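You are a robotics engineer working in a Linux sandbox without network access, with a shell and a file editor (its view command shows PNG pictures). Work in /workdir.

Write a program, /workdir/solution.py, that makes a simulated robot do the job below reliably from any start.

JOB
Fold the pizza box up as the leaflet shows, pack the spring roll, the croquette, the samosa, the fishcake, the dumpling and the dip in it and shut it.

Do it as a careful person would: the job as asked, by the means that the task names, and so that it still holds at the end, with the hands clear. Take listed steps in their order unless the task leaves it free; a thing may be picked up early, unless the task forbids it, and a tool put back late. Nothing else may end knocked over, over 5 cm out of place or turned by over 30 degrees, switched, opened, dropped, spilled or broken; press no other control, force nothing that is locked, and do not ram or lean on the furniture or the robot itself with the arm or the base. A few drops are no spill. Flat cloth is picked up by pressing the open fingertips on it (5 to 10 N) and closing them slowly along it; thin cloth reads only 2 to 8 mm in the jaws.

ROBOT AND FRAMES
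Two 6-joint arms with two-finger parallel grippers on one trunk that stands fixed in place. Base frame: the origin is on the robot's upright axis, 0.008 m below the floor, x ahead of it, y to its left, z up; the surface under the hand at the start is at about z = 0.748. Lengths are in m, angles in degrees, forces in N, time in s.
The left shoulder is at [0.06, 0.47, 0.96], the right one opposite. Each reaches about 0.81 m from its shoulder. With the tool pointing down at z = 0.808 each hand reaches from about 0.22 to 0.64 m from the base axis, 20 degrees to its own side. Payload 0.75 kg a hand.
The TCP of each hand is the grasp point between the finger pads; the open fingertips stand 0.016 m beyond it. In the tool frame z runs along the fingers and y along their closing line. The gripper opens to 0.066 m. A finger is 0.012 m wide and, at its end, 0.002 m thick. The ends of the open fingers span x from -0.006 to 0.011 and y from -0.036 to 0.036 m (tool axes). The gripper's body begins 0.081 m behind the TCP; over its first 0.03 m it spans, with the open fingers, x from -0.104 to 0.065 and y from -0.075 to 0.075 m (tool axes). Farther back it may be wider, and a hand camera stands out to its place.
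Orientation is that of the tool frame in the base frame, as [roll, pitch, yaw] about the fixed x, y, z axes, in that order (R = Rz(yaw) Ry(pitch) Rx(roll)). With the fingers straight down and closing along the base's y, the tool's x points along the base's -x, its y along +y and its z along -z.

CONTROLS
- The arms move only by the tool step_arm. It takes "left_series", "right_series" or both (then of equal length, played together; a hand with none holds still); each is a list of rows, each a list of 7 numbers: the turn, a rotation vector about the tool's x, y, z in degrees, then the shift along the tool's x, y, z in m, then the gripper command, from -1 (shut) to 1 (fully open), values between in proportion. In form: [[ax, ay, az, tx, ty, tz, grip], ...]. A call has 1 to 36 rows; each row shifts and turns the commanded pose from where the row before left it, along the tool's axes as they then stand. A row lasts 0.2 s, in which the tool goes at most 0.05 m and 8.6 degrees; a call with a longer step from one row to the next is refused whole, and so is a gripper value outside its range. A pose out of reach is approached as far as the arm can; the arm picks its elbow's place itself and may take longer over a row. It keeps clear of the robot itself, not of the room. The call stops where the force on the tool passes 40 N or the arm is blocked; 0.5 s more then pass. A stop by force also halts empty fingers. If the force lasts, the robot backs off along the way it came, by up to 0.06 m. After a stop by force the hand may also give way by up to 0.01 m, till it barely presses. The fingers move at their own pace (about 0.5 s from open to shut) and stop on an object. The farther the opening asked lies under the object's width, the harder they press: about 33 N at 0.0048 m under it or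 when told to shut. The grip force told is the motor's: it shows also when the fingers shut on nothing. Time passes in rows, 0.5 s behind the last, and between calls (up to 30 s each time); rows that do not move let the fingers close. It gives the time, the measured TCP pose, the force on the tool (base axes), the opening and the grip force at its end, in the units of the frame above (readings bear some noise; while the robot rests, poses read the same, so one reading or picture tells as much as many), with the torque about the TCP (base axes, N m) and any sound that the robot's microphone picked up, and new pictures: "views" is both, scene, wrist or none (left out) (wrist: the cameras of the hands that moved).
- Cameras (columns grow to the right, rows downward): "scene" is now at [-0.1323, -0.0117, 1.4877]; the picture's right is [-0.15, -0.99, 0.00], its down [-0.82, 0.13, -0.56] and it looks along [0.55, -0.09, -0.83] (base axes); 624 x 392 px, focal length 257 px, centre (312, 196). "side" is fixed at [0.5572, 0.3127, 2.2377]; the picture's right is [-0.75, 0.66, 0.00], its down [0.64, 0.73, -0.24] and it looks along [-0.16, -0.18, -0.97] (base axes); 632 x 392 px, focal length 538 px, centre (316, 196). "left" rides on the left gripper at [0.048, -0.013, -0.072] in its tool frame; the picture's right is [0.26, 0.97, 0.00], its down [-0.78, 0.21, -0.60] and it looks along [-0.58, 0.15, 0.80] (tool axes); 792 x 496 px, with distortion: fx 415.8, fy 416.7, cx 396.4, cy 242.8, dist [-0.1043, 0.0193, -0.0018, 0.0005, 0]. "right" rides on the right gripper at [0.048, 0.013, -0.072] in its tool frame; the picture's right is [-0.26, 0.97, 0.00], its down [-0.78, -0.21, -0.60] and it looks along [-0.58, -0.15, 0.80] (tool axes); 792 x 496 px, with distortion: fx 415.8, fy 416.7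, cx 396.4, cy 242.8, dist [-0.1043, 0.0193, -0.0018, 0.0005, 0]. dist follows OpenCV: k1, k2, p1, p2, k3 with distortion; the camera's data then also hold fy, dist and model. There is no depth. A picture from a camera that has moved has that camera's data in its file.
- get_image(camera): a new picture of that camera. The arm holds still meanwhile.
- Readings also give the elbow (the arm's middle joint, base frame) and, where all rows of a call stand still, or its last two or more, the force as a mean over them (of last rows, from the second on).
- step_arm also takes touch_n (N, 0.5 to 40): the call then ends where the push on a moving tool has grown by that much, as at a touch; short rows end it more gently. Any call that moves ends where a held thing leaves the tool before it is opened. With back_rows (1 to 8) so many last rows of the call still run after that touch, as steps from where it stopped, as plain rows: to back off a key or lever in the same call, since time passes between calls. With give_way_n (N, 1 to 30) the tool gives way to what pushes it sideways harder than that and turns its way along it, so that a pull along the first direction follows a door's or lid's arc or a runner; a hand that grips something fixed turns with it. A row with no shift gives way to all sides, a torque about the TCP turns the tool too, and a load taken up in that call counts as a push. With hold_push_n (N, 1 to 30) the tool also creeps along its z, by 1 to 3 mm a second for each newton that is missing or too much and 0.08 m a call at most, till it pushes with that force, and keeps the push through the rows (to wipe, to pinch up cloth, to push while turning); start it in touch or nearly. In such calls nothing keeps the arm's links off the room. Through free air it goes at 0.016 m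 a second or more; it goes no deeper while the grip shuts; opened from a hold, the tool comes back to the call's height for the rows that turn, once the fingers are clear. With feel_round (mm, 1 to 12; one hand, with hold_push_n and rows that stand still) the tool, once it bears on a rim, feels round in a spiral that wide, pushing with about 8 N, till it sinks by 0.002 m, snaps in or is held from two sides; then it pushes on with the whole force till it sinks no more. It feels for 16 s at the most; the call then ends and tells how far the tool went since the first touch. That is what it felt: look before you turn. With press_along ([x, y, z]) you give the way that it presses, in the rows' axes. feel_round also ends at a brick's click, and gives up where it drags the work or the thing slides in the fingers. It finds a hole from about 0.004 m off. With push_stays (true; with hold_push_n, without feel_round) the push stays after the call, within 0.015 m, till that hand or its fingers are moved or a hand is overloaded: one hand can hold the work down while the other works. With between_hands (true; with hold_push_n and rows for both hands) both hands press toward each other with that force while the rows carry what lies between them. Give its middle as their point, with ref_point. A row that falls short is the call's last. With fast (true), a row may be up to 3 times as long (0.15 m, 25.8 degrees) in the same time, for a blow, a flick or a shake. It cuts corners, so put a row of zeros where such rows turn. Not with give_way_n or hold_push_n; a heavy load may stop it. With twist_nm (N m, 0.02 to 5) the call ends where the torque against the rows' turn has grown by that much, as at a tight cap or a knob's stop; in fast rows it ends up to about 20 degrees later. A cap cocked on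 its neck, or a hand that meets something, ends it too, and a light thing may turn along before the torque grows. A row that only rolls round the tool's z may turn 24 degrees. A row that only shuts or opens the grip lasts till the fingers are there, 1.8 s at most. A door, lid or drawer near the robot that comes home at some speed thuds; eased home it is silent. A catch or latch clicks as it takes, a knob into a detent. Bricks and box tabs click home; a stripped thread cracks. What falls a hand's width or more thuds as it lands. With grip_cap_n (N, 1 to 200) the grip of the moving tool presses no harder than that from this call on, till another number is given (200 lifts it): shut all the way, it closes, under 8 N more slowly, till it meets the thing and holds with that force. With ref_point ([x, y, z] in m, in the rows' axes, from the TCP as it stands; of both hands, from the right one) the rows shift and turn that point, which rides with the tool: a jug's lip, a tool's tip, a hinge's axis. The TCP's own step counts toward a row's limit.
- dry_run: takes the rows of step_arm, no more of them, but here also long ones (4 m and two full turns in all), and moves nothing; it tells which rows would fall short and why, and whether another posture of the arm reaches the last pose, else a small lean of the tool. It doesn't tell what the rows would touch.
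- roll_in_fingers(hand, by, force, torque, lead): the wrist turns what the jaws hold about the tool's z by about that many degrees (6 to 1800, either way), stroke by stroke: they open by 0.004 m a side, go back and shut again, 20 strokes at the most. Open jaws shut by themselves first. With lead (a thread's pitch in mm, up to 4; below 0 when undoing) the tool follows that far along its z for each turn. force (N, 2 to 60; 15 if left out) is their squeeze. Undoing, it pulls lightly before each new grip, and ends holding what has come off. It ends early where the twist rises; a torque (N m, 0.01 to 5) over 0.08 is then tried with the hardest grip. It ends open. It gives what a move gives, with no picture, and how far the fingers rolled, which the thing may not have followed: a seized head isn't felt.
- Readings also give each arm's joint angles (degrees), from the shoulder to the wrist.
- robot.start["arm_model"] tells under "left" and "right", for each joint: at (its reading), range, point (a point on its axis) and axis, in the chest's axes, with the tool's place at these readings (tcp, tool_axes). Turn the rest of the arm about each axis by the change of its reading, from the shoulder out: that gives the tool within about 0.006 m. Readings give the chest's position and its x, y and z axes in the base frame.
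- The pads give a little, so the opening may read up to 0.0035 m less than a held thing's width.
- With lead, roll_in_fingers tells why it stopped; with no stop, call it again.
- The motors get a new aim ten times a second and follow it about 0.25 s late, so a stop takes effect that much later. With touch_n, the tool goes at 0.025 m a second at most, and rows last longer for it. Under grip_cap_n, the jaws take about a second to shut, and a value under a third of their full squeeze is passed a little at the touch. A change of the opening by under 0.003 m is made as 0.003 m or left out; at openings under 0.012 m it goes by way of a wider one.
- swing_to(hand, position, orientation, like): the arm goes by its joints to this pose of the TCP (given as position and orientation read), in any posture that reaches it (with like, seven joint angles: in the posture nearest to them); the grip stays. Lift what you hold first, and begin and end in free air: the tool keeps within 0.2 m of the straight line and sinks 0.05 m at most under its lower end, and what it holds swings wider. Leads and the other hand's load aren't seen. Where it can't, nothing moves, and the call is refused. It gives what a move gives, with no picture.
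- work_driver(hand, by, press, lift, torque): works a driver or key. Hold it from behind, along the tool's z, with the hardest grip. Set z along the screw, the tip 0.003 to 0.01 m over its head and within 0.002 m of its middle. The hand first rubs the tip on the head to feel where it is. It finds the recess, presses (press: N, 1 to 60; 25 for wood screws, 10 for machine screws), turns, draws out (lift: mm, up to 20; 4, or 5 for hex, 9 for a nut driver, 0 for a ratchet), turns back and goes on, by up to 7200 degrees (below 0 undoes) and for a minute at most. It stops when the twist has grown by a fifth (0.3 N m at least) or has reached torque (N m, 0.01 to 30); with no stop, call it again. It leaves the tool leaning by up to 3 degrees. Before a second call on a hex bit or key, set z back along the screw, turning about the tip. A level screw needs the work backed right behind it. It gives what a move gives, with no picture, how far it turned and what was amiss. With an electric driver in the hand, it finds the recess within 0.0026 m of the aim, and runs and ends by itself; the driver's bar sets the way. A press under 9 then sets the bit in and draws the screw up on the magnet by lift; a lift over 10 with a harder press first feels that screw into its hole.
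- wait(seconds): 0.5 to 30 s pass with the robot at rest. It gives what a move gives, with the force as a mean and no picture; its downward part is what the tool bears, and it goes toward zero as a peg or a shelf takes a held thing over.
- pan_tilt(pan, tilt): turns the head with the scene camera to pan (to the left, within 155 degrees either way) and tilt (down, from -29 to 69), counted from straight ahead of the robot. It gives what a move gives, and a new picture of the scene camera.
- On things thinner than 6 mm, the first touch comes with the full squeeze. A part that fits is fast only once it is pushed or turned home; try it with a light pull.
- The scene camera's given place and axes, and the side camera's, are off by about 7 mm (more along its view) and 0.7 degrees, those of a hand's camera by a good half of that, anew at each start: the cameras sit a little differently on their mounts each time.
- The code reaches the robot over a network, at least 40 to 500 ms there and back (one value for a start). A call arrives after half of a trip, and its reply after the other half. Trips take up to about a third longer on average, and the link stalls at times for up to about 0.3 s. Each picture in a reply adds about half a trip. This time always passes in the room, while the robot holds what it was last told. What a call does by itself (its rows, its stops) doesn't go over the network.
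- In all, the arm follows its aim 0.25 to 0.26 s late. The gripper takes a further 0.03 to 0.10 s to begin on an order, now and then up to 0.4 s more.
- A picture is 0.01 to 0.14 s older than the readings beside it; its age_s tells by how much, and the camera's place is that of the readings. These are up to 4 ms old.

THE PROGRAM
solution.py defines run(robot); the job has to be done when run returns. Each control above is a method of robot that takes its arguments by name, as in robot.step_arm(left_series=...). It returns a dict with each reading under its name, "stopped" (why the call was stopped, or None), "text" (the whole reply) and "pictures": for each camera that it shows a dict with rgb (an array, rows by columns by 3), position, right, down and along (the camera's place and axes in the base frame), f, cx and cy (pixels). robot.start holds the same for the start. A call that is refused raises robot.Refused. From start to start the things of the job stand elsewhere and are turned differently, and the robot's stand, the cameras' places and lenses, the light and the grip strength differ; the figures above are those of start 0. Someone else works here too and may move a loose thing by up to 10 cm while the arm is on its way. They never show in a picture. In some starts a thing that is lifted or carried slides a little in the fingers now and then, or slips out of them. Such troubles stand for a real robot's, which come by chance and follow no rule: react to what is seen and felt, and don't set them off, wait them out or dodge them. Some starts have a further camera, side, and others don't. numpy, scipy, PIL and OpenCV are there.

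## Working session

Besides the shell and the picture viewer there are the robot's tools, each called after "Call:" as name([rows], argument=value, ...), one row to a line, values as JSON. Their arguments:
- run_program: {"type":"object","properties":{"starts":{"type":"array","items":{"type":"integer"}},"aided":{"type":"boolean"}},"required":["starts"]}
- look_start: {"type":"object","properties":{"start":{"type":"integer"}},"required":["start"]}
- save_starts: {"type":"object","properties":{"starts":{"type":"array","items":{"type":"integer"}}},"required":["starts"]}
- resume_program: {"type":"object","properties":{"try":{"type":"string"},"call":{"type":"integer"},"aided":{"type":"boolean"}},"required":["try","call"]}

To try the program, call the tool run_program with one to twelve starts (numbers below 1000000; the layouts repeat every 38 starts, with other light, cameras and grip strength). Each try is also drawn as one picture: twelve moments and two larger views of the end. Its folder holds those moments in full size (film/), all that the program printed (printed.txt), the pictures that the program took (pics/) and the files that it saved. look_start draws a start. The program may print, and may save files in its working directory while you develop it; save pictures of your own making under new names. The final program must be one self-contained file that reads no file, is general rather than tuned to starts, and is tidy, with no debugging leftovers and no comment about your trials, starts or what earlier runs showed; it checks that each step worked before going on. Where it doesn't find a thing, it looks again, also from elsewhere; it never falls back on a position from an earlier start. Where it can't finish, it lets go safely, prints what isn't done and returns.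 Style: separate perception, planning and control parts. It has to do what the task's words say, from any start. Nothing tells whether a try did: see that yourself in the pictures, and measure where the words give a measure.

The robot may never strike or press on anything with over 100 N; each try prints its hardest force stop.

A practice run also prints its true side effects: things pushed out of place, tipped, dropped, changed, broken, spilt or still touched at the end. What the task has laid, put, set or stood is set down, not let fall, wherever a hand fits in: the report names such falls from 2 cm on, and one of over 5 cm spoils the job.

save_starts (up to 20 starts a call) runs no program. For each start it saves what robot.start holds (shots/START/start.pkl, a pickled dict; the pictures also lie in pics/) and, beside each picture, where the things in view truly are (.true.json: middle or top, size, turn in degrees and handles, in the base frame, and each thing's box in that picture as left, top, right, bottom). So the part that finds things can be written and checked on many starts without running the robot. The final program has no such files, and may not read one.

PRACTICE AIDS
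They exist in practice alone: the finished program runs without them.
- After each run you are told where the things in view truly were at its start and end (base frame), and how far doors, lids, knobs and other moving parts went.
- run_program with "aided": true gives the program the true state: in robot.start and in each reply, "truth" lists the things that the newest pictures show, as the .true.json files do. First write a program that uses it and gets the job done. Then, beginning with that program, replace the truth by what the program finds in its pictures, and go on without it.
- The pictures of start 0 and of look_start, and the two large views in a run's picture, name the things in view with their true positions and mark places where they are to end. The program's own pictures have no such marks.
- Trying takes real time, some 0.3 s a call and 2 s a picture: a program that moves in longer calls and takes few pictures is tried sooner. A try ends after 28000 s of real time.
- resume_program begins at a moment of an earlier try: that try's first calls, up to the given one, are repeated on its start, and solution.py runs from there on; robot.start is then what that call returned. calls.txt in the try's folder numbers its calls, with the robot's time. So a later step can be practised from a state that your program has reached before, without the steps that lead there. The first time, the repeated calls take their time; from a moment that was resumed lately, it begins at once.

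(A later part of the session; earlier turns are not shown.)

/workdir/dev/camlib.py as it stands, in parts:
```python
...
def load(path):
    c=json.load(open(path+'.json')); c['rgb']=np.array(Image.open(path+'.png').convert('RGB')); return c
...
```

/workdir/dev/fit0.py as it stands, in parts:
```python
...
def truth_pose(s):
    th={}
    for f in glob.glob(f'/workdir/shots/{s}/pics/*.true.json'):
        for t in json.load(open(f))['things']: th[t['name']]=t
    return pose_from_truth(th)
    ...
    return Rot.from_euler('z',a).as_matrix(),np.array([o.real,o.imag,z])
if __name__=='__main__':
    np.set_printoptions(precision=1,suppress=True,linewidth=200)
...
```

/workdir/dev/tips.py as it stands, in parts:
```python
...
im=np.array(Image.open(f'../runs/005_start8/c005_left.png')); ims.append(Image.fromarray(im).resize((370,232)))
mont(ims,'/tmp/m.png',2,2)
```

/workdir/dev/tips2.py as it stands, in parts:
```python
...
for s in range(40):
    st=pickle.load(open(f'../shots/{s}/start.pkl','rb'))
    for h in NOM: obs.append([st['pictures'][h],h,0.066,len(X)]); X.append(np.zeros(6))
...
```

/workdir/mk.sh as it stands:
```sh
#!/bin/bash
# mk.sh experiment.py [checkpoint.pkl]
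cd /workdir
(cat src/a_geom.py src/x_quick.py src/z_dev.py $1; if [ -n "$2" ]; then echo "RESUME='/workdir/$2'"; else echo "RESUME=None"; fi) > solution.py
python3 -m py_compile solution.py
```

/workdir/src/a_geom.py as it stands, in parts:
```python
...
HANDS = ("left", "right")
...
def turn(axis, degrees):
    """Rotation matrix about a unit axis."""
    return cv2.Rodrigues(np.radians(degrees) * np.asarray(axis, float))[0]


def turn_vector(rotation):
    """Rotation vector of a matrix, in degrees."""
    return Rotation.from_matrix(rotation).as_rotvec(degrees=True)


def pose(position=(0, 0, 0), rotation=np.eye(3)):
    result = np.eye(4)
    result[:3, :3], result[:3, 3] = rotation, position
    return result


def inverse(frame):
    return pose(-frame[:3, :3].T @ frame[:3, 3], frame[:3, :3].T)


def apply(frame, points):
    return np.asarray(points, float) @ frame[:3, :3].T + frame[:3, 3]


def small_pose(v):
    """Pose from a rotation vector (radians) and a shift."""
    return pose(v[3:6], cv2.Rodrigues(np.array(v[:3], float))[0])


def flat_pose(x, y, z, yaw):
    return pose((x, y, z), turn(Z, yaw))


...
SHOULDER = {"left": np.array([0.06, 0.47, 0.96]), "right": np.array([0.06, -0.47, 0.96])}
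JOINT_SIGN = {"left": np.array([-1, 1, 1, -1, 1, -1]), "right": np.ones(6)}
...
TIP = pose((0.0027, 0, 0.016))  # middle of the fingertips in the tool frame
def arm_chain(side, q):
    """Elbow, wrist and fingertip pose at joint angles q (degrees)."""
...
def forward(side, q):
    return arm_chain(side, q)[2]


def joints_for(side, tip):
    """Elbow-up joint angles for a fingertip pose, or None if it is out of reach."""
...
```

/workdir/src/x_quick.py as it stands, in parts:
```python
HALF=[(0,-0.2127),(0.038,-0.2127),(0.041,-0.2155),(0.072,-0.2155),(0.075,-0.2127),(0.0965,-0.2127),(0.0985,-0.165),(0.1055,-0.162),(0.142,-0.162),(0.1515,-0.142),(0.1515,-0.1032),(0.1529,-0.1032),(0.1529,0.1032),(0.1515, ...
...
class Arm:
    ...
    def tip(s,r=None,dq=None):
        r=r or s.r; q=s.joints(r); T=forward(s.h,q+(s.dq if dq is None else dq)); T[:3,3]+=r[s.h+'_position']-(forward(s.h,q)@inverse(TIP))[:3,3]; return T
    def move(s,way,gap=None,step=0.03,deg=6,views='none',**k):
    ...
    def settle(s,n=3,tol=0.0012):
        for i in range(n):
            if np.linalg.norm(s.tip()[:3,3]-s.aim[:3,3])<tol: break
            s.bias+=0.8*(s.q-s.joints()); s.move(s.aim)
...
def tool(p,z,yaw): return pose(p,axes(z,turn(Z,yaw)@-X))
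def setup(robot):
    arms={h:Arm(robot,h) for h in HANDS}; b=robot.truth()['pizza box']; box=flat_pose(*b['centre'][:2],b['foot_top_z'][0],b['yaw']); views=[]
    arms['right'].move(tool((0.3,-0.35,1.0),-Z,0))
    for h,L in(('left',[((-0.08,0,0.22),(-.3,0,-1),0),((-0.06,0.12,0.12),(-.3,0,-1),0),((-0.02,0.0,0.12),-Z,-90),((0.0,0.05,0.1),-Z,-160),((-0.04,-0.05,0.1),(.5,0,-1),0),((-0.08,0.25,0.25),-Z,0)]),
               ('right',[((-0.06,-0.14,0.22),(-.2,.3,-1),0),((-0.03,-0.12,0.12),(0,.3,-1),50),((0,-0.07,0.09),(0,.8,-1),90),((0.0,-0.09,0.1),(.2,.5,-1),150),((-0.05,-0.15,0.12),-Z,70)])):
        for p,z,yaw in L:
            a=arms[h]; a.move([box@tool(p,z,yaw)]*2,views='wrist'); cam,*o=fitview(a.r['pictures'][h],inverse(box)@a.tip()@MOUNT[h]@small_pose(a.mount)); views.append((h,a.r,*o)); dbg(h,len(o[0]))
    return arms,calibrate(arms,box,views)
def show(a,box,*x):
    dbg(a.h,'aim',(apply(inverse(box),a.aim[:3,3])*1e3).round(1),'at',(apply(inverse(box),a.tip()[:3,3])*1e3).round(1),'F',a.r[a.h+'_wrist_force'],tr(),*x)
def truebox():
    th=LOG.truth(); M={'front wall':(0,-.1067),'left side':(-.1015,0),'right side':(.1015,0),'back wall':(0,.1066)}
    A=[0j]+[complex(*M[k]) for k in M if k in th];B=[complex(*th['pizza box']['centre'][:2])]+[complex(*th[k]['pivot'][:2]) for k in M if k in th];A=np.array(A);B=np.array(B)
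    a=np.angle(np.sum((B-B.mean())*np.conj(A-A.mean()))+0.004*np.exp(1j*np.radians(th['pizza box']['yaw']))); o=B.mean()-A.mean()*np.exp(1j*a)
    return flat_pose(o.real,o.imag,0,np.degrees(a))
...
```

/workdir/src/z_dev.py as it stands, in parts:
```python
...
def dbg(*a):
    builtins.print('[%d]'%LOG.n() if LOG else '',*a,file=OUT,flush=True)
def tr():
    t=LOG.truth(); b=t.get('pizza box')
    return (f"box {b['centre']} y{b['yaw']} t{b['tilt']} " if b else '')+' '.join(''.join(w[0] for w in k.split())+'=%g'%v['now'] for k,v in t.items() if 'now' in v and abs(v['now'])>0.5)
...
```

Call:
resume_program(try="006_start8", call=12, aided=true)

```text
start 8: the program ran to its end; ended at 148 s after 71 calls; force stops 0; side effects: pizza box front is still touched; picture: runs/010_start8/film.png
truly, at the start (base frame, m): pizza box middle [0.416, 0.12, 0.745], turned -4.0 degrees; spring roll middle [0.392, -0.221, 0.765], turned -85.0 degrees; pizza box inside top [0.416, 0.122, 0.746], turned -4.0 degrees; croquette middle [0.461, -0.26, 0.766], turned -94.0 degrees; samosa middle [0.474, -0.174, 0.763], turned -79.0 degrees; fishcake middle [0.541, -0.264, 0.762], turned -89.0 degrees; dumpling middle [0.554, -0.179, 0.766], turned -97.0 degrees; dip middle [0.625, -0.218, 0.769], turned -74.0 degrees; pizza box left front ear middle [0.28, -0.002, 0.745], turned to -0.0 degrees (shut 90.0, open 0.0); pizza box left side middle [0.289, 0.13, 0.745], turned to 0.0 degrees (shut 90.0, open 0.0); pizza box front wall middle [0.406, -0.012, 0.745], turned to -0.0 degrees (shut 90.0, open 0.0); chopping board middle [0.51, -0.219, 0.748], turned -89.0 degrees; pizza box wall top middle [0.404, -0.04, 0.745], turned to -0.0 degrees (shut 90.0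, open 0.0); pizza box inner wall middle [0.402, -0.069, 0.745], turned to 0.0 degrees (shut 90.0, open 0.0); pizza box left back ear middle [0.3, 0.261, 0.745], turned to 0.0 degrees (shut 90.0, open 0.0); pizza box right front ear middle [0.533, -0.022, 0.745], turned to -0.0 degrees (shut 90.0, open 0.0)
truly, at the end (base frame, m): pizza box middle [0.423, 0.122, 0.745], turned -5.0 degrees; spring roll middle [0.392, -0.221, 0.765], turned -85.0 degrees; croquette middle [0.461, -0.26, 0.766], turned -94.0 degrees; samosa middle [0.474, -0.174, 0.763], turned -79.0 degrees; fishcake middle [0.541, -0.264, 0.762], turned -89.0 degrees; dumpling middle [0.554, -0.179, 0.766], turned -97.0 degrees; dip middle [0.625, -0.218, 0.769], turned -74.0 degrees; pizza box inner wall middle [0.406, -0.066, 0.746], turned to 1.4 degrees (shut 90.0, open 0.0); pizza box wall top middle [0.408, -0.038, 0.745], turned to 1.4 degrees (shut 90.0, open 0.0); pizza box front wall middle [0.411, -0.009, 0.745], turned to -0.0 degrees (shut 90.0, open 0.0); pizza box right lid wing middle [0.564, 0.373, 0.745], turned to 1.3 degrees (shut 90.0, open 0.0); pizza box right front ear middle [0.537, -0.021, 0.745], turned to 0.0 degrees (shut 90.0, open 0.0); pizza box left front ear middle [0.284, 0.002, 0.745], turned to 0.0 degrees (shut 90.0, open 0.0); pizza box lid middle [0.447, 0.381, 0.745], turned to 0.0 degrees (shut 90.0, open 0.0); pizza box right back ear middle [0.562, 0.242, 0.745], turned to 0.0 degrees (shut 90.0, open 0.0); chopping board middle [0.51, -0.219, 0.748], turned -89.0 degrees
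truly, parts that move: pizza box left front ear turns from 90 (shut) to 0 (open) degrees: -0 at the start, -0 to -0 on the way, 0 at the end; pizza box left side turns from 90 (shut) to 0 (open) degrees: 0 at the start, 0 to 0 on the way, 0 at the end; pizza box front wall turns from 90 (shut) to 0 (open) degrees: -0 at the start, -0 to -0 on the way, -0 at the end; pizza box wall top turns from 90 (shut) to 0 (open) degrees: -0 at the start, -0 to 2 on the way, 1.4 at the end; pizza box inner wall turns from 90 (shut) to 0 (open) degrees: 0 at the start, 0 to 1.6 on the way, 1.4 at the end; pizza box left back ear turns from 90 (shut) to 0 (open) degrees: 0 at the start, 0 to 0 on the way, 0 at the end; pizza box right front ear turns from 90 (shut) to 0 (open) degrees: -0 at the start, -0 to -0 on the way, 0 at the end; pizza box left lid wing turns from 90 (shut) to 0 (open) degrees: 0 at the start, 0 to 0 on the way, 0 at the end
^^^^^^^^^^^^^^^^^^^^^^^^
  File "solution.py", line 172, in move
    q=joints_for(s.h,T); assert q is not None,('reach',s.h,T); q=q-s.dq
                                ^^^^^^^^^^^^^
AssertionError: ('reach', 'right', array([[-0.9926,  0.1102, -0.0514,  0.3976],
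       [ 0.1216,  0.8996, -0.4195, -0.065 ],
       [-0.    , -0.4226, -0.9063,  0.7443],
       [ 0.    ,  0.    ,  0.    ,  1.    ]]))
```

```bash
cd /workdir; cat $(ls -d runs/* | tail -1)/out.txt
```

```text
[19] roll -3.3 in -13.6 10.1 out 52.3 6.3 gap 66.0 f 0.1 [ 1  1 -3] M -0.03 0 
[20] roll -2.9 in -12.0 8.4 out 53.9 5.1 gap 66.0 f 0.0 [-2  0  2] M 0.05 0 
[21] roll -2.9 in -12.1 2.4 out 53.8 -1.0 gap 66.0 f 0.1 [-3  0  2] M 0.00 0 
[22] roll -2.9 in -12.0 1.2 out 53.9 -2.2 gap 66.0 f 0.0 [-9  1 13] M 0.39 0 
[23] near roll -2.8 in -8.7 0.7 out 48.6 -2.1 gap 57.4 f 0.1 [-5  2 11] M -0.29 0 
[24] sq roll -2.9 in -8.3 1.0 out 44.9 -1.7 gap 53.3 f 7.9 [-4  2 10] M -0.21 0 
[25] -2 roll -1.5 in -8.6 0.9 out 44.0 -0.5 gap 52.6 f 5.1 [1 2 7] M -0.32 0 lf=1.8
[26] -1 roll -0.6 in -8.7 1.1 out 43.4 0.6 gap 52.1 f 3.7 [3 2 3] M -0.16 0 lf=2.7
[27] 0 roll 0.5 in -8.9 1.1 out 43.2 1.5 gap 52.1 f 3.2 [4 2 2] M -0.22 0 lf=3.9
[28] 2 roll 2.5 in -9.2 1.1 out 41.6 3.2 gap 50.9 f 0.1 [ 6  2 -3] M -0.07 0 lf=0.8
[29] 4 roll 4.4 in -10.0 1.1 out 40.8 5.0 gap 50.9 f 0.1 [ 4  1 -1] M -0.07 0 lf=0.8
[30] 7 roll 7.6 in -10.5 1.2 out 39.9 8.0 gap 50.9 f 0.0 [ 4  0 -1] M -0.06 0 lf=0.8
[31] 10 roll 10.5 in -11.2 1.5 out 39.1 10.8 gap 51.1 f 0.0 [ 5  1 -2] M -0.07 0 lf=0.8
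[32] 15 roll 15.6 in -11.8 3.8 out 37.4 17.6 gap 51.1 f 0.0 [-1  0  0] M -0.01 0 lf=0.8
[33] 20 roll 20.3 in -11.4 2.0 out 36.4 19.7 gap 50.9 f 0.0 [-2  0  4] M -0.09 0 lf=0.8
[34] 30 roll 30.3 in -12.8 2.7 out 31.3 28.5 gap 51.1 f 0.1 [-5  2  2] M -0.09 0 lf=0.8
[35] open roll 30.5 in -14.7 2.6 out 42.2 36.1 gap 66.0 f 0.0 [ 5 -2 -2] M -0.04 0 lf=0.8
[36] box [0.418, 0.116, 0.745] y-6.0 t0 lf=0.8
[38] left aim [  0. 381. 100.] at [ -0.3 383.5 106.5] F [-2.3, -1.2, -1.1] box [0.418, 0.116, 0.745] y-6.0 t0 lf=0.8
[44] roll -2.7 in -11.0 15.4 out 54.9 12.2 gap 66.0 f 0.0 [2 0 1] M -0.03 0 lf=0.8
[45] roll -3.0 in -12.6 3.5 out 53.3 0.0 gap 66.0 f 0.1 [-1 -1  1] M -0.07 0 lf=0.8
[46] roll -2.8 in -12.1 0.2 out 53.8 -3.0 gap 66.0 f 0.1 [-2  1  4] M -0.19 0 lf=0.8
[47] roll -2.8 in -12.0 0.1 out 53.9 -3.1 gap 66.0 f 0.1 [-6  1 13] M -0.51 0 lf=0.8
[48] near roll -2.4 in -9.5 -0.1 out 47.0 -2.5 gap 56.6 f 0.4 [7 0 5] M -0.28 0 lf=0.8
[49] sq roll -2.0 in -8.1 -0.1 out 44.9 -2.0 gap 53.0 f 1.7 [8 0 3] M -0.23 0 lf=0.8
[50] -2 roll -1.2 in -8.0 -0.1 out 45.0 -1.2 gap 53.0 f 2.1 [ 8 -2  4] M -0.26 0 rlw=1.6 lf=0.8
[51] -1 roll -0.0 in -8.0 0.0 out 45.0 -0.0 gap 53.0 f 1.6 [ 7 -2  5] M -0.20 0 rlw=1.9 lf=0.8
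[52] 0 roll 0.6 in -8.3 0.3 out 44.3 0.8 gap 52.6 f 0.1 [ 7 -2  4] M -0.25 0 rlw=1.3 lf=0.8
[53] 2 roll 2.7 in -8.0 0.2 out 44.7 2.7 gap 52.8 f 0.8 [ 6 -1  6] M -0.31 0 rlw=1.3 lf=0.8
[54] 4 roll 5.1 in -8.0 0.1 out 44.6 4.8 gap 52.8 f 0.7 [4 0 6] M -0.33 0 rlw=1.3 lf=0.8
[55] 7 roll 7.7 in -8.0 0.3 out 44.3 7.4 gap 52.8 f 0.2 [ 3 -1  7] M -0.29 0 rlw=1.3 lf=0.8
[56] 10 roll 10.5 in -8.1 0.5 out 43.8 10.1 gap 52.8 f 0.2 [3 1 7] M -0.29 0 rlw=1.3 lf=0.8
[57] 15 roll 15.7 in -8.2 0.5 out 42.4 14.7 gap 52.6 f 0.0 [3 0 7] M -0.32 0 rlw=1.3 lf=0.8
[58] 20 roll 20.8 in -8.1 0.7 out 41.1 19.4 gap 52.6 f 0.1 [2 0 7] M -0.28 0 rlw=1.3 lf=0.8
[59] 30 roll 30.9 in -6.5 0.9 out 38.4 27.8 gap 52.3 f 0.1 [1 1 9] M -0.33 0 rlw=1.3 lf=0.8
[60] open roll 30.7 in -8.9 1.2 out 47.7 34.8 gap 65.8 f 0.1 [-7  2  8] M -0.13 0 rlw=1.3 lf=0.8
[61] box [0.419, 0.115, 0.745] y-6.0 t0 rlw=1.3 lf=0.8
[63] left aim [117.5 280.  100. ] at [114.  279.3  97.5] F [-8.5, 1.5, 0.1] box [0.419, 0.115, 0.745] y-6.0 t0 rlw=1.3 lf=0.8
[69] roll -2.6 in -9.7 12.7 out 56.3 9.7 gap 66.0 f 0.1 [-4 -6  1] M -0.04 0 rlw=1.3
[70] roll -2.9 in -11.5 4.7 out 54.4 1.3 gap 66.0 f 0.0 [-4 -4  2] M 0.05 0 rlw=1.3
[71] roll -2.8 in -11.6 1.3 out 54.3 -1.9 gap 66.0 f 0.0 [-7 -8  6] M 0.12 0 rlw=1.3
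[72] roll -2.9 in -11.7 1.2 out 54.2 -2.1 gap 66.0 f 0.2 [-8 -9 12] M 0.54 0 rlw=1.3
[73] near roll -3.1 in -13.0 1.2 out 47.7 -2.0 gap 60.7 f 2.0 [ -8 -10  12] M 0.44 0 rlw=1.3
[74] sq roll -3.2 in -11.9 1.2 out 45.1 -2.0 gap 57.1 f 1.8 [ -7 -10   9] M 0.30 0 rlw=1.3
[75] -2 roll -3.0 in -14.4 0.9 out 42.1 -2.1 gap 56.6 f 0.2 [-5 -7  6] M -0.19 0 rlw=1.3
[76] -1 roll -1.7 in -14.9 1.0 out 41.7 -0.7 gap 56.6 f 1.0 [-6 -6  5] M -0.20 0 iw=0.6 wt=0.8 rlw=1.3
[77] 0 roll -0.9 in -15.0 0.9 out 41.6 0.0 gap 56.6 f 0.2 [-4 -5 10] M -0.25 0 iw=1 wt=1.3 rlw=1.3
[78] 2 roll 0.9 in -14.9 1.1 out 41.7 2.0 gap 56.6 f 0.3 [-4 -5  5] M -0.17 0 iw=1.6 wt=2 rlw=1.3
[79] 4 roll 3.0 in -14.8 0.9 out 41.5 3.8 gap 56.4 f 0.0 [-5 -6  4] M -0.14 0 iw=1.4 wt=1.4 rlw=1.3
[80] 7 roll 6.2 in -15.2 0.8 out 40.9 6.8 gap 56.4 f 0.0 [-6 -9  5] M -0.18 0 iw=1.4 wt=1.4 rlw=1.3
[81] 10 roll 9.2 in -15.0 0.9 out 40.7 10.0 gap 56.4 f 0.0 [-6 -9  6] M -0.16 0 iw=1.4 wt=1.4 rlw=1.3
[82] 15 roll 14.2 in -14.9 0.7 out 39.7 14.5 gap 56.4 f 0.1 [ -7 -10   4] M -0.11 0 iw=1.4 wt=1.4 rlw=1.3
[83] 20 roll 19.2 in -15.1 0.8 out 38.1 19.3 gap 56.4 f 0.1 [ -7 -10   4] M -0.15 0 iw=1.4 wt=1.4 rlw=1.3
[83] Traceback (most recent call last):
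  File "solution.py", line 258, in run
    try: main(LOG,state)
         ~~~~^^^^^^^^^^^
  File "solution.py", line 278, in main
    for b in (-2,-1,0,2,4,7,10,15,20,30): a.move(P(-0.008,b,w+d-0.004),deg=1,views='wrist' if b in(2,10,30) else 'none'); B(b)
                                          ~~~~~~^^^^^^^^^^^^^^^^^^^^^^^^^^^^^^^^^^^^^^^^^^^^^^^^^^^^^^^^^^^^^^^^^^^^^^^^
  File "solution.py", line 172, in move
    q=joints_for(s.h,T); assert q is not None,('reach',s.h,T); q=q-s.dq
                                ^^^^^^^^^^^^^
AssertionError: ('reach', 'right', array([[-0.9926,  0.1102, -0.0514,  0.3976],
       [ 0.1216,  0.8996, -0.4195, -0.065 ],
       [-0.    , -0.4226, -0.9063,  0.7443],
       [ 0.    ,  0.    ,  0.    ,  1.    ]]))
```

```bash
cd /workdir; cat > dev/e9.py <<'EOF'
def main(robot,state):
    arms,box=state or setup(robot); L,R=arms['left'],arms['right']
    off=box@inverse(truebox())
    R.move(tool((0.3,-0.15,0.9),(0,0.3,-1),70))
    for a,hp,u,w,cap,yaw,Z0 in((L,(0.0,0.36),Y,0.043,10,0,-0.014),(L,(0.0965,0.28),X,0.0445,10,-90,-0.018),(L,(-0.0965,0.28),-X,0.0445,14,-90,-0.012)):
        robot.get_image(camera='scene'); box=off@truebox(); ax=np.cross(u,Z); h=a.h; d=0.016
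        def P(z,b,g):
            Rm=turn(ax,b)@tool(Z,-Z,yaw)[:3,:3]
            return box@pose(np.array([*hp,z])-u*d+turn(ax,b)@u*g/2,Rm)
        gap=lambda:a.r[h+'_finger_gap']
        def B(*x):
            T=inverse(box)@a.tip(); y=T[:3,1]*np.sign(T[:3,1]@u); g=gap(); i=T[:3,3]-y*g/2-[*hp,0]; o=i+y*g
            dbg(*x,'roll %.1f in %.1f %.1f out %.1f %.1f gap %.1f f %.1f'%(np.degrees(np.arcsin(y[2])),i@u*1e3,i[2]*1e3,o@u*1e3,o[2]*1e3,g*1e3,a.r[h+'_finger_force']),np.round(a.r[h+'_wrist_force']).astype(int),'M %.2f'%(np.array(a.r[h+'_moment'])@ax),tr().split(' t',1)[-1])
        a.move(P(0.08,-3,0.066),gap=0.066); a.move(P(0.015,-3,0.066),views='wrist'); a.settle(); B()
        a.move(P(Z0,-3,0.066),step=0.005); B()
        a.move([P(Z0,-3,w+d)]*2,gap=0,grip_cap_n=cap); B('sq')
        for b in (10,25,40): a.move(P(Z0,b,gap()),deg=4,views='wrist' if b==40 else 'none'); B(b)
        a.move(P(Z0,40,0.066),gap=0.066,views='wrist'); B('open')
        a.move(P(0.08,40,0.066)); a.move(P(0.1,0,0.066)); show(a,box)
        for i in range(3): robot.wait(seconds=20); dbg(tr())
EOF
./mk.sh dev/e9.py runs/006_start8/ck_cal.pkl
```

```text
(no output)
```

Call:
resume_program(try="006_start8", call=12, aided=true)

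```text
start 8: the program ran to its end; ended at 284 s after 52 calls; force stops 4, the hardest at 48 N; side effects: none; picture: runs/011_start8/film.png
truly, at the start (base frame, m): pizza box middle [0.416, 0.12, 0.745], turned -4.0 degrees; spring roll middle [0.392, -0.221, 0.765], turned -85.0 degrees; pizza box inside top [0.416, 0.122, 0.746], turned -4.0 degrees; croquette middle [0.461, -0.26, 0.766], turned -94.0 degrees; samosa middle [0.474, -0.174, 0.763], turned -79.0 degrees; fishcake middle [0.541, -0.264, 0.762], turned -89.0 degrees; dumpling middle [0.554, -0.179, 0.766], turned -97.0 degrees; dip middle [0.625, -0.218, 0.769], turned -74.0 degrees; pizza box left front ear middle [0.28, -0.002, 0.745], turned to -0.0 degrees (shut 90.0, open 0.0); pizza box left side middle [0.289, 0.13, 0.745], turned to 0.0 degrees (shut 90.0, open 0.0); pizza box front wall middle [0.406, -0.012, 0.745], turned to -0.0 degrees (shut 90.0, open 0.0); chopping board middle [0.51, -0.219, 0.748], turned -89.0 degrees; pizza box wall top middle [0.404, -0.04, 0.745], turned to -0.0 degrees (shut 90.0, open 0.0); pizza box inner wall middle [0.402, -0.069, 0.745], turned to 0.0 degrees (shut 90.0, open 0.0); pizza box left back ear middle [0.3, 0.261, 0.745], turned to 0.0 degrees (shut 90.0, open 0.0); pizza box right front ear middle [0.533, -0.022, 0.745], turned to -0.0 degrees (shut 90.0, open 0.0)
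truly, at the end (base frame, m): pizza box middle [0.444, 0.116, 0.745], turned -8.0 degrees; spring roll middle [0.392, -0.221, 0.765], turned -85.0 degrees; pizza box inside top [0.445, 0.118, 0.746], turned -8.0 degrees; croquette middle [0.461, -0.26, 0.766], turned -94.0 degrees; samosa middle [0.474, -0.174, 0.763], turned -79.0 degrees; fishcake middle [0.541, -0.264, 0.762], turned -89.0 degrees; dumpling middle [0.554, -0.179, 0.766], turned -97.0 degrees; dip middle [0.625, -0.218, 0.769], turned -74.0 degrees; pizza box left lid wing middle [0.365, 0.393, 0.745], turned to 0.0 degrees (shut 90.0, open 0.0); pizza box lid middle [0.481, 0.373, 0.745], turned to 0.0 degrees (shut 90.0, open 0.0); pizza box left back ear middle [0.337, 0.264, 0.745], turned to 0.0 degrees (shut 90.0, open 0.0); pizza box inner wall middle [0.417, -0.072, 0.745], turned to 0.0 degrees (shut 90.0, open 0.0); pizza box left front ear middle [0.3, 0.003, 0.745], turned to 0.0 degrees (shut 90.0, open 0.0); pizza box wall top middle [0.421, -0.044, 0.745], turned to 0.0 degrees (shut 90.0, open 0.0); pizza box lid flap middle [0.498, 0.494, 0.745], turned to 1.3 degrees (shut 90.0, open 0.0); pizza box front wall middle [0.425, -0.015, 0.745], turned to 0.0 degrees (shut 90.0, open 0.0)
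truly, parts that move: pizza box left front ear turns from 90 (shut) to 0 (open) degrees: -0 at the start, -0 to -0 on the way, 0 at the end; pizza box left side turns from 90 (shut) to 0 (open) degrees: 0 at the start, 0 to 0 on the way, 0 at the end; pizza box front wall turns from 90 (shut) to 0 (open) degrees: -0 at the start, -0 to -0 on the way, 0 at the end; pizza box wall top turns from 90 (shut) to 0 (open) degrees: -0 at the start, -0 to -0 on the way, 0 at the end; pizza box inner wall turns from 90 (shut) to 0 (open) degrees: 0 at the start, 0 to 0 on the way, 0 at the end; pizza box left back ear turns from 90 (shut) to 0 (open) degrees: 0 at the start, 0 to 0 on the way, 0 at the end; pizza box right front ear turns from 90 (shut) to 0 (open) degrees: -0 at the start, -0 to -0 on the way, -0 at the end; pizza box left lid wing turns from 90 (shut) to 0 (open) degrees: 0 at the start, 0 to 0.1 on the way, 0 at the end
```

```bash
cd /workdir; cat $(ls -d runs/* | tail -1)/out.txt
```

```text
[19] roll -3.2 in -17.6 10.3 out 48.3 6.6 gap 66.0 f 0.0 [ 1  0 -4] M 0.01 0 
[20] roll -2.8 in -15.6 3.1 out 50.1 -0.1 gap 65.8 f 0.0 [-13  -1  26] M 0.86 0 
[21] sq roll -2.7 in -9.8 2.8 out 48.8 -0.0 gap 58.6 f 9.0 [-11   2  24] M -0.27 0 
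[22] 10 roll 10.1 in -10.8 3.2 out 44.9 13.2 gap 56.6 f 7.8 [0 1 9] M -0.52 0 lf=16.8
[23] 25 roll 25.2 in -8.0 4.0 out 24.6 19.3 gap 36.0 f 0.1 [-2 -1  7] M -0.25 0 lf=1.3
[24] 40 roll 39.6 in -7.9 5.9 out 0.5 12.9 gap 11.0 f 0.1 [-4  2  1] M -0.03 0 lf=1.3
[25] open roll 40.4 in -13.2 4.8 out 36.1 46.8 gap 64.8 f 0.1 [4 1 4] M 0.02 0 lf=1.3
[27] left aim [  0. 377. 100.] at [  1.1 380.2 108.4] F [-3.5, -1.5, -0.9] box [0.422, 0.12, 0.745] y-5.0 t0 lf=1.3
[28] box [0.422, 0.12, 0.745] y-5.0 t0 lf=1.3
[29] box [0.422, 0.12, 0.745] y-5.0 t0 lf=1.3
[30] box [0.422, 0.12, 0.745] y-5.0 t0 lf=1.3
[36] roll -3.1 in -16.3 14.9 out 49.4 11.3 gap 65.8 f 0.1 [-8  2  2] M 0.05 0 lf=1.3
[37] roll -2.4 in -10.3 1.7 out 55.6 -1.1 gap 66.0 f 1.6 [-14   3  24] M -0.88 0 lf=1.3
[38] sq roll -1.7 in -6.7 2.1 out 52.2 0.3 gap 59.0 f 4.8 [-4  2 17] M -0.59 0 lf=1.3
[39] 10 roll 11.9 in 0.1 2.1 out 47.1 12.0 gap 48.0 f 1.1 [ 0  0 13] M -0.49 0 lf=1.3
[40] 25 roll 27.4 in 7.9 2.9 out 29.2 14.0 gap 24.0 f 0.1 [1 1 9] M -0.14 0 lf=1.3
[41] NOTE left hand out of reach, approached as far as the arm can row 2 (row 2: the arm can't take that pose from this posture; short by 0.006 m and 6.0 degrees)
[41] 40 roll 31.9 in 12.9 4.0 out 12.9 4.0 gap 0.0 f 8.6 [ 2  0 -1] M -0.06 0 lf=1.3
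[42] open roll 32.8 in 8.1 3.5 out 63.6 39.3 gap 66.0 f 0.1 [-5  1  4] M 0.03 0 lf=1.3
[44] left aim [113.5 280.  100. ] at [141.8 283.   95.7] F [-6.4, 1.0, 0.9] box [0.438, 0.119, 0.745] y-6.0 t0 lf=1.3
[45] box [0.438, 0.119, 0.745] y-6.0 t0 lf=1.3
[46] box [0.438, 0.119, 0.745] y-6.0 t0 lf=1.3
[47] box [0.438, 0.119, 0.745] y-6.0 t0 lf=1.3
[53] roll -3.0 in -8.1 19.8 out 57.9 16.4 gap 66.0 f 0.0 [1 0 2] M 0.06 0 lf=1.3
[54] roll -3.6 in -2.6 5.8 out 63.3 1.7 gap 66.0 f 0.1 [-1  5 35] M 1.35 0 lf=1.3
[55] STOPPED stopped in row 2 (left hand): the force on the tool passed its limit at 47 N (the readings are from after the stop); the commanded pose is now the measured one
[55] NOTE stops so far 1, the hardest at 47 N
[55] NOTE stopped in row 2 (left hand) the force on the tool passed its limit at 47 N (the readings are from after the stop); the commanded pose is now the measured one
[55] sq roll -3.3 in 1.7 5.5 out 63.3 2.0 gap 61.7 f 2.4 [-1  0  8] M 0.33 0 lf=1.3
[56] STOPPED stopped in row 4 (left hand): the force on the tool passed its limit at 48 N (the readings are from after the stop); the commanded pose is now the measured one
[56] NOTE stops so far 2, the hardest at 48 N
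[56] NOTE stopped in row 4 (left hand) the force on the tool passed its limit at 48 N (the readings are from after the stop); the commanded pose is now the measured one
[56] 10 roll 4.0 in 2.0 4.0 out 45.3 7.1 gap 43.4 f 0.1 [0 1 5] M -0.10 0 lf=1.3
[57] STOPPED stopped in row 4 (left hand): the force on the tool passed its limit at 46 N (the readings are from after the stop); the commanded pose is now the measured one
[57] NOTE stops so far 3, the hardest at 48 N
[57] NOTE stopped in row 4 (left hand) the force on the tool passed its limit at 46 N (the readings are from after the stop); the commanded pose is now the measured one
[57] 25 roll 11.3 in 4.7 4.1 out 29.6 9.1 gap 25.4 f 0.1 [1 0 6] M 0.02 0 lf=1.3
[58] STOPPED stopped in row 4 (left hand): the force on the tool passed its limit at 43 N (the readings are from after the stop); the commanded pose is now the measured one
[58] NOTE stops so far 4, the hardest at 48 N
[58] NOTE stopped in row 4 (left hand) the force on the tool passed its limit at 43 N (the readings are from after the stop); the commanded pose is now the measured one
[58] 40 roll 23.6 in 8.6 4.3 out 8.6 4.3 gap 0.0 f 0.0 [ 3 -2  4] M 0.10 0 lf=1.3
[59] NOTE stops so far 4, the hardest at 48 N
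[59] open roll 22.6 in -9.5 7.4 out 51.4 32.7 gap 66.0 f 0.2 [ 5 -1 -3] M 0.04 0 lf=1.3
[60] NOTE stops so far 4, the hardest at 48 N
[61] NOTE stops so far 4, the hardest at 48 N
[61] left aim [-113.5  280.   100. ] at [-107.   269.9  158.1] F [4.8, -1.1, 0.4] box [0.444, 0.116, 0.745] y-8.0 t0 lf=1.3
[62] NOTE stops so far 4, the hardest at 48 N
[62] box [0.444, 0.116, 0.745] y-8.0 t0 lf=1.3
[63] NOTE stops so far 4, the hardest at 48 N
[63] box [0.444, 0.116, 0.745] y-8.0 t0 lf=1.3
[64] NOTE stops so far 4, the hardest at 48 N
[64] box [0.444, 0.116, 0.745] y-8.0 t0 lf=1.3
```

```bash
cd /workdir; cat dev/fric.py; cat > dev/ident.py <<'EOF'
import pickle,sys
exec(open('/workdir/src/a_geom.py').read())
np.set_printoptions(precision=3,suppress=True,linewidth=200)
def jac(h,q):
    T=forward(h,q)@inverse(TIP); J=np.zeros((6,6))
    for i in range(6):
        d=np.zeros(6); d[i]=1e-3; U=forward(h,q+d)@inverse(TIP)
        J[:3,i]=(U[:3,3]-T[:3,3])/np.radians(1e-3); J[3:,i]=turn_vector(U[:3,:3]@T[:3,:3].T)/1e-3
    return J
def rd(r,h): return pose(r[h+'_position'],Rotation.from_euler('xyz',r[h+'_orientation'],degrees=True).as_matrix())
def data(log):
    D=[]; cmd={h:rd(log[0][2],h) for h in HANDS}; ok={h:True for h in HANDS}
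    for n,k,r in log[1:]:
        if n!='step_arm': continue
        for h in HANDS:
            if h+'_series' not in k: continue
            for row in k[h+'_series']: cmd[h]=cmd[h]@pose(row[3:6],turn(row[:3],1))
            if r['stopped'] or any('out of reach' in a for a in r): ok[h]=False
            if not ok[h]: continue
            q=np.delete(r[h+'_joint angles'],2)*JOINT_SIGN[h]; qc=joints_for(h,cmd[h]@TIP); qm=joints_for(h,rd(r,h)@TIP)
            if qc is None or qm is None: continue
            tau=jac(h,q).T@np.r_[r[h+'_wrist_force'],r[h+'_moment']]
            D.append((h,q,qc-qm,tau))
    return D
base=pickle.load(open('runs/006_start8/log.pkl','rb'))
D=data(base)
for n in ('007','008','009','010','011'):
    l=pickle.load(open(f'runs/{n}_start8/log.pkl','rb')); D+=data(base[:13]+l[1:])[12:]
print(len(D))
def grav(h,q):
    out=[]
    def pts(q):
        e,w,t=arm_chain(h,q); return np.array([e[2],w[2],t[2,2],t[2,0]])
    return np.array([(pts(q+1e-3*np.eye(6)[i])-pts(q))/np.radians(1e-3)*9.81 for i in range(6)])
for h in HANDS:
    d=[x for x in D if x[0]==h]; E=np.array([x[2] for x in d]); T=np.array([x[3] for x in d]); G=np.array([grav(h,x[1]) for x in d])
    print(h,len(d))
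    for j in range(6):
        A=np.c_[-T[:,j],np.ones(len(d)),G[:,j]]; c=np.linalg.lstsq(A,E[:,j],rcond=1e-4)[0]
        print(j,'kp %.1f'%(57.3/c[0]),c[1:],'res %.3f'%(A@c-E[:,j]).std(),'E std %.2f'%E[:,j].std(),'tau pct',np.percentile(T[:,j],[5,25,50,75,95]))
EOF
python3 dev/ident.py
```

```text
import glob
exec(open('base0.py').read())
src=open('fit2.py').read(); exec(src[src.index('def chain'):src.index('for mode')])
np.set_printoptions(precision=2,suppress=True,linewidth=200)
rows={j:[] for j in range(6)}
for f in sorted(glob.glob('../runs/00[45]_*/log.pkl')):
    log=pickle.load(open(f,'rb'))
    for h in('left','right'):
        p,R=pose_of(log[0][2],h); qp=ik(h,p,R); qm0=qp
        for n,k,r in log[1:]:
            if h+'_series' not in k: continue
            Q=[qp]
            for row in k[h+'_series']:
                p=p+R@row[3:6]; R=R@Rot.from_rotvec(row[:3],degrees=True).as_matrix(); Q.append(ik(h,p,R))
            Q=np.array(Q); qp=Q[-1]; q=ik(h,*pose_of(r,h)); g=grav(h,q); O,A,tp,_=chain(h,q)
            tau=np.array([A[j]@(np.cross(tp-O[j],r.get(h+'_mean force',r[h+'_wrist_force']))+r[h+'_moment']) for j in range(6)])
            for j in range(6):
                d=np.diff(Q[:,j]); d=d[abs(d)>1e-6]
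                if len(d) and (np.all(d>0) or np.all(d<0)) and abs(d.sum())>0.05 and abs(q[j]-qp[j])<0.1: rows[j].append([np.sign(d.sum()),g[j],np.degrees(q[j]-qp[j]),tau[j]])
for j in range(6):
    D=np.array(rows[j]); X=np.c_[np.ones(len(D)),D[:,0],D[:,1],D[:,0]*abs(D[:,1])]
    for k in (2,3):
        c=np.linalg.lstsq(X,D[:,k],rcond=1e-2)[0]; print(j,len(D),'err' if k==2 else 'tau',c,'res %.2f of %.2f'%((X@c-D[:,k]).std(),D[:,k].std()),'g',np.percentile(D[:,1],[0,50,100]))
    if j==1:
        for s in(-1,1): E=D[D[:,0]==s]; print(E[np.argsort(E[:,1])][::2,1:].T)
185
left 138
0 kp 87.8 [0.143 0.    0.    0.    0.   ] res 0.276 E std 0.50 tau pct [-0.926 -0.148  0.072  0.336  0.873]
1 kp 230.5 [ 1.004  0.712 -0.086  0.094 -0.032] res 0.600 E std 0.80 tau pct [-6.955 -3.106 -0.701  0.156  1.376]
2 kp 224.1 [ 1.276  0.     0.512  0.022 -0.06 ] res 0.349 E std 0.64 tau pct [-3.363 -1.441 -0.284  1.214  2.461]
3 kp -118.8 [ 1.364 -0.     0.     0.008 -0.012] res 0.844 E std 0.85 tau pct [-0.432 -0.121 -0.008  0.103  0.251]
4 kp 252.6 [-0.14   0.     0.     0.046  0.056] res 0.448 E std 0.55 tau pct [-1.154 -0.381  0.136  0.988  2.796]
5 kp 12.4 [-0.724  0.     0.    -0.    -0.059] res 0.698 E std 0.81 tau pct [-0.161 -0.078 -0.03   0.04   0.085]
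right 47
0 kp 624.5 [ 0.066  0.     0.    -0.    -0.   ] res 0.290 E std 0.29 tau pct [-0.818 -0.423 -0.098  0.211  0.596]
1 kp 264.8 [ 0.998 -1.288  0.82   0.141  0.065] res 0.257 E std 0.65 tau pct [-6.23  -1.461 -0.877 -0.116  0.8  ]
2 kp 372.8 [-3.609 -0.    -1.316 -0.135  0.029] res 0.355 E std 0.57 tau pct [-1.613 -1.017  0.138  1.85   2.433]
3 kp 79.5 [ 0.289  0.     0.     0.238 -0.044] res 0.370 E std 0.61 tau pct [-0.182 -0.038  0.023  0.086  0.378]
4 kp 230.4 [-0.104  0.     0.     0.17   0.046] res 0.307 E std 0.40 tau pct [-1.023 -0.205  1.031  1.557  2.576]
5 kp 15.9 [-0.444  0.     0.    -0.    -0.062] res 0.588 E std 0.64 tau pct [-0.098 -0.034  0.005  0.047  0.129]
```

```bash
cd /workdir; cat > dev/ident2.py <<'EOF'
src=open('/workdir/dev/ident.py').read(); exec(src[:src.index('def data')])
for s in (0,1,2,3,8,21):
    r=pickle.load(open(f'shots/{s}/start.pkl','rb')); print(s,[(r[h+'_position'],r[h+'_orientation']) for h in HANDS])
def data(log,h,skip=0):
    D=[]; cmd=np.eye(4)
    for i,(n,k,r) in enumerate(log[1:]):
        if n!='step_arm' or h+'_series' not in k: continue
        for row in k[h+'_series']: cmd=cmd@pose(row[3:6],turn(row[:3],1))
        if r['stopped'] or any('out of reach' in a for a in r): break
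        q=np.delete(r[h+'_joint angles'],2)*JOINT_SIGN[h]; qm=joints_for(h,rd(r,h)@TIP)
        if qm is None or qm[2]<25 or i<skip: continue
        def pts(q):
            e,w,t=arm_chain(h,q); return np.array([e[2],w[2],t[2,2],t[2,0]])
        G=np.array([(pts(q+1e-3*np.eye(6)[i])-pts(q))/np.radians(1e-3)*9.81 for i in range(6)])
        D.append((cmd,qm,jac(h,q).T@np.r_[r[h+'_wrist_force'],r[h+'_moment']],G))
    return D
base=pickle.load(open('runs/006_start8/log.pkl','rb'))
for h in HANDS:
    D=data(base,h)
    for n in ('007','008','009','010','011'):
        l=pickle.load(open(f'runs/{n}_start8/log.pkl','rb')); D+=data(base[:13]+l[1:],h,12)
    T=np.array([d[2] for d in D]); G=np.array([d[3] for d in D]); S=rd(base[0][2],h)
    def res(x,pr=False):
        E=np.array([joints_for(h,S@small_pose(x)@d[0]@TIP)-d[1] for d in D]); out=[]
        for j in range(6):
            A=np.c_[-T[:,j],G[:,j]]; c=np.linalg.lstsq(A,E[:,j],rcond=1e-4)[0]; out.append(A@c-E[:,j])
            if pr: print(j,'kp %.1f'%(57.3/c[0]),c[1:],'res %.3f'%out[-1].std(),'E std %.2f'%E[:,j].std())
        return np.concatenate(out)
    x=least_squares(res,np.zeros(6),x_scale=0.01).x; C=S@small_pose(x); print(h,len(D),x,C[:3,3]-S[:3,3],Rotation.from_matrix(C[:3,:3]).as_euler('xyz',degrees=True)); res(x,True)
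EOF
python3 dev/ident2.py
```

```text
0 [([0.3463, 0.0664, 1.0279], [178.8, -0.8, 179.7]), ([0.3471, -0.2333, 1.0601], [-179.2, -0.9, -179.8])]
1 [([0.2771, 0.0849, 1.0753], [178.9, -0.6, 179.8]), ([0.3599, -0.2126, 1.0542], [-179.2, -0.9, -179.8])]
2 [([0.3299, 0.1277, 1.0247], [178.9, -1.0, 179.8]), ([0.4247, -0.2718, 1.0098], [-179.3, -1.1, -179.7])]
3 [([0.3479, 0.0592, 1.0071], [178.8, -0.9, 179.7]), ([0.3189, -0.323, 1.0109], [-179.4, -1.0, -179.8])]
8 [([0.2861, 0.0412, 1.0643], [178.7, -0.7, 179.7]), ([0.3519, -0.2243, 1.0557], [-179.2, -1.1, -179.8])]
21 [([0.3499, 0.0424, 1.0077], [178.9, -0.9, 179.7]), ([0.4037, -0.3855, 1.0606], [-179.6, -1.0, 180.0])]
left 138 [ 0.025 -0.014 -0.001  0.     0.001 -0.013] [-0.     0.     0.013] [-179.839    0.124  179.723]
0 kp 80.2 [0. 0. 0. 0.] res 0.284 E std 0.54
1 kp 238.4 [ 0.546 -0.06   0.079 -0.028] res 0.509 E std 0.71
2 kp 212.5 [ 0.    0.32 -0.01 -0.01] res 0.286 E std 0.60
3 kp 138.4 [ 0.     0.    -0.003 -0.006] res 0.261 E std 0.28
4 kp 311.9 [0.    0.    0.035 0.04 ] res 0.392 E std 0.46
5 kp 19.7 [ 0.     0.    -0.     0.042] res 0.305 E std 0.39
right 47 [ 0.003 -0.001  0.001 -0.001  0.001 -0.003] [0.001 0.001 0.002] [-179.009   -1.016 -179.872]
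0 kp 590.5 [ 0.  0. -0. -0.] res 0.271 E std 0.27
1 kp 272.0 [-0.894  0.419  0.149  0.066] res 0.247 E std 0.62
2 kp 339.8 [ 0.     0.265 -0.098  0.034] res 0.329 E std 0.61
3 kp 47.1 [-0.    0.    0.05 -0.03] res 0.365 E std 0.43
4 kp 321.4 [-0.     0.     0.164  0.105] res 0.353 E std 0.47
5 kp 32.1 [ 0.     0.    -0.     0.017] res 0.383 E std 0.40
```

```bash
cd /workdir; cat > dev/lay.py <<'EOF'
import pickle,json,glob
exec(open('/workdir/src/a_geom.py').read())
exec(open('/workdir/src/x_quick.py').readline())
def things(s):
    T={}
    for f in glob.glob(f'/workdir/shots/{s}/pics/*.true.json'):
        for t in json.load(open(f))['things']: T[t['name']]=t
    return T
if __name__=='__main__':
    ims=[]
    for s in range(38):
        T=things(s); im=np.full((200,300,3),255,np.uint8)
        px=lambda P:np.int32(np.c_[170-np.array(P)[:,1]*220,210-np.array(P)[:,0]*220]*16)
        def rect(t,c):
            a,b=t['size'][0]/2,t['size'][1]/2; cv2.polylines(im,[px(apply(flat_pose(*t['centre'],t['yaw']),[[a,b,0],[-a,b,0],[-a,-b,0],[a,-b,0]]))],True,c,1,16,4)
        H=np.array(HALF); poly=np.vstack([H,H[-2:0:-1]*[-1,1]]); b=T['pizza box']
        cv2.fillPoly(im,[px(apply(flat_pose(*b['centre'],b['yaw']),np.c_[poly,0*poly[:,0]]))],(120,180,230),16,4); rect(b,(0,0,0))
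        for k,t in T.items():
            if 'size' in t and 'centre' in t and k!='pizza box': rect(t,(200,0,0))
        cv2.polylines(im,[px([[0.18,-1],[0.18,1]])],False,(0,0,255),1,16,4)
        for h in HANDS: cv2.circle(im,tuple(map(int,px([SHOULDER[h]])[0])),int(0.59*220*16),(0,160,0),1,16,4)
        cv2.putText(im,str(s),(3,15),0,0.5,(0,0,0)); im[0]=0; im[:,0]=0; ims.append(im)
        r=pickle.load(open(f'/workdir/shots/{s}/start.pkl','rb'))
        o=np.abs([r[h+'_orientation'] for h in HANDS])
        if np.abs(o-[180,0,180]).max()>2: print(s,o)
    ims+=[ims[0]*0]*2
    cv2.imwrite('/tmp/m.png',np.vstack([np.hstack(ims[i:i+5]) for i in range(0,40,5)]))
EOF
python3 dev/lay.py
```

```text
(no output)
```

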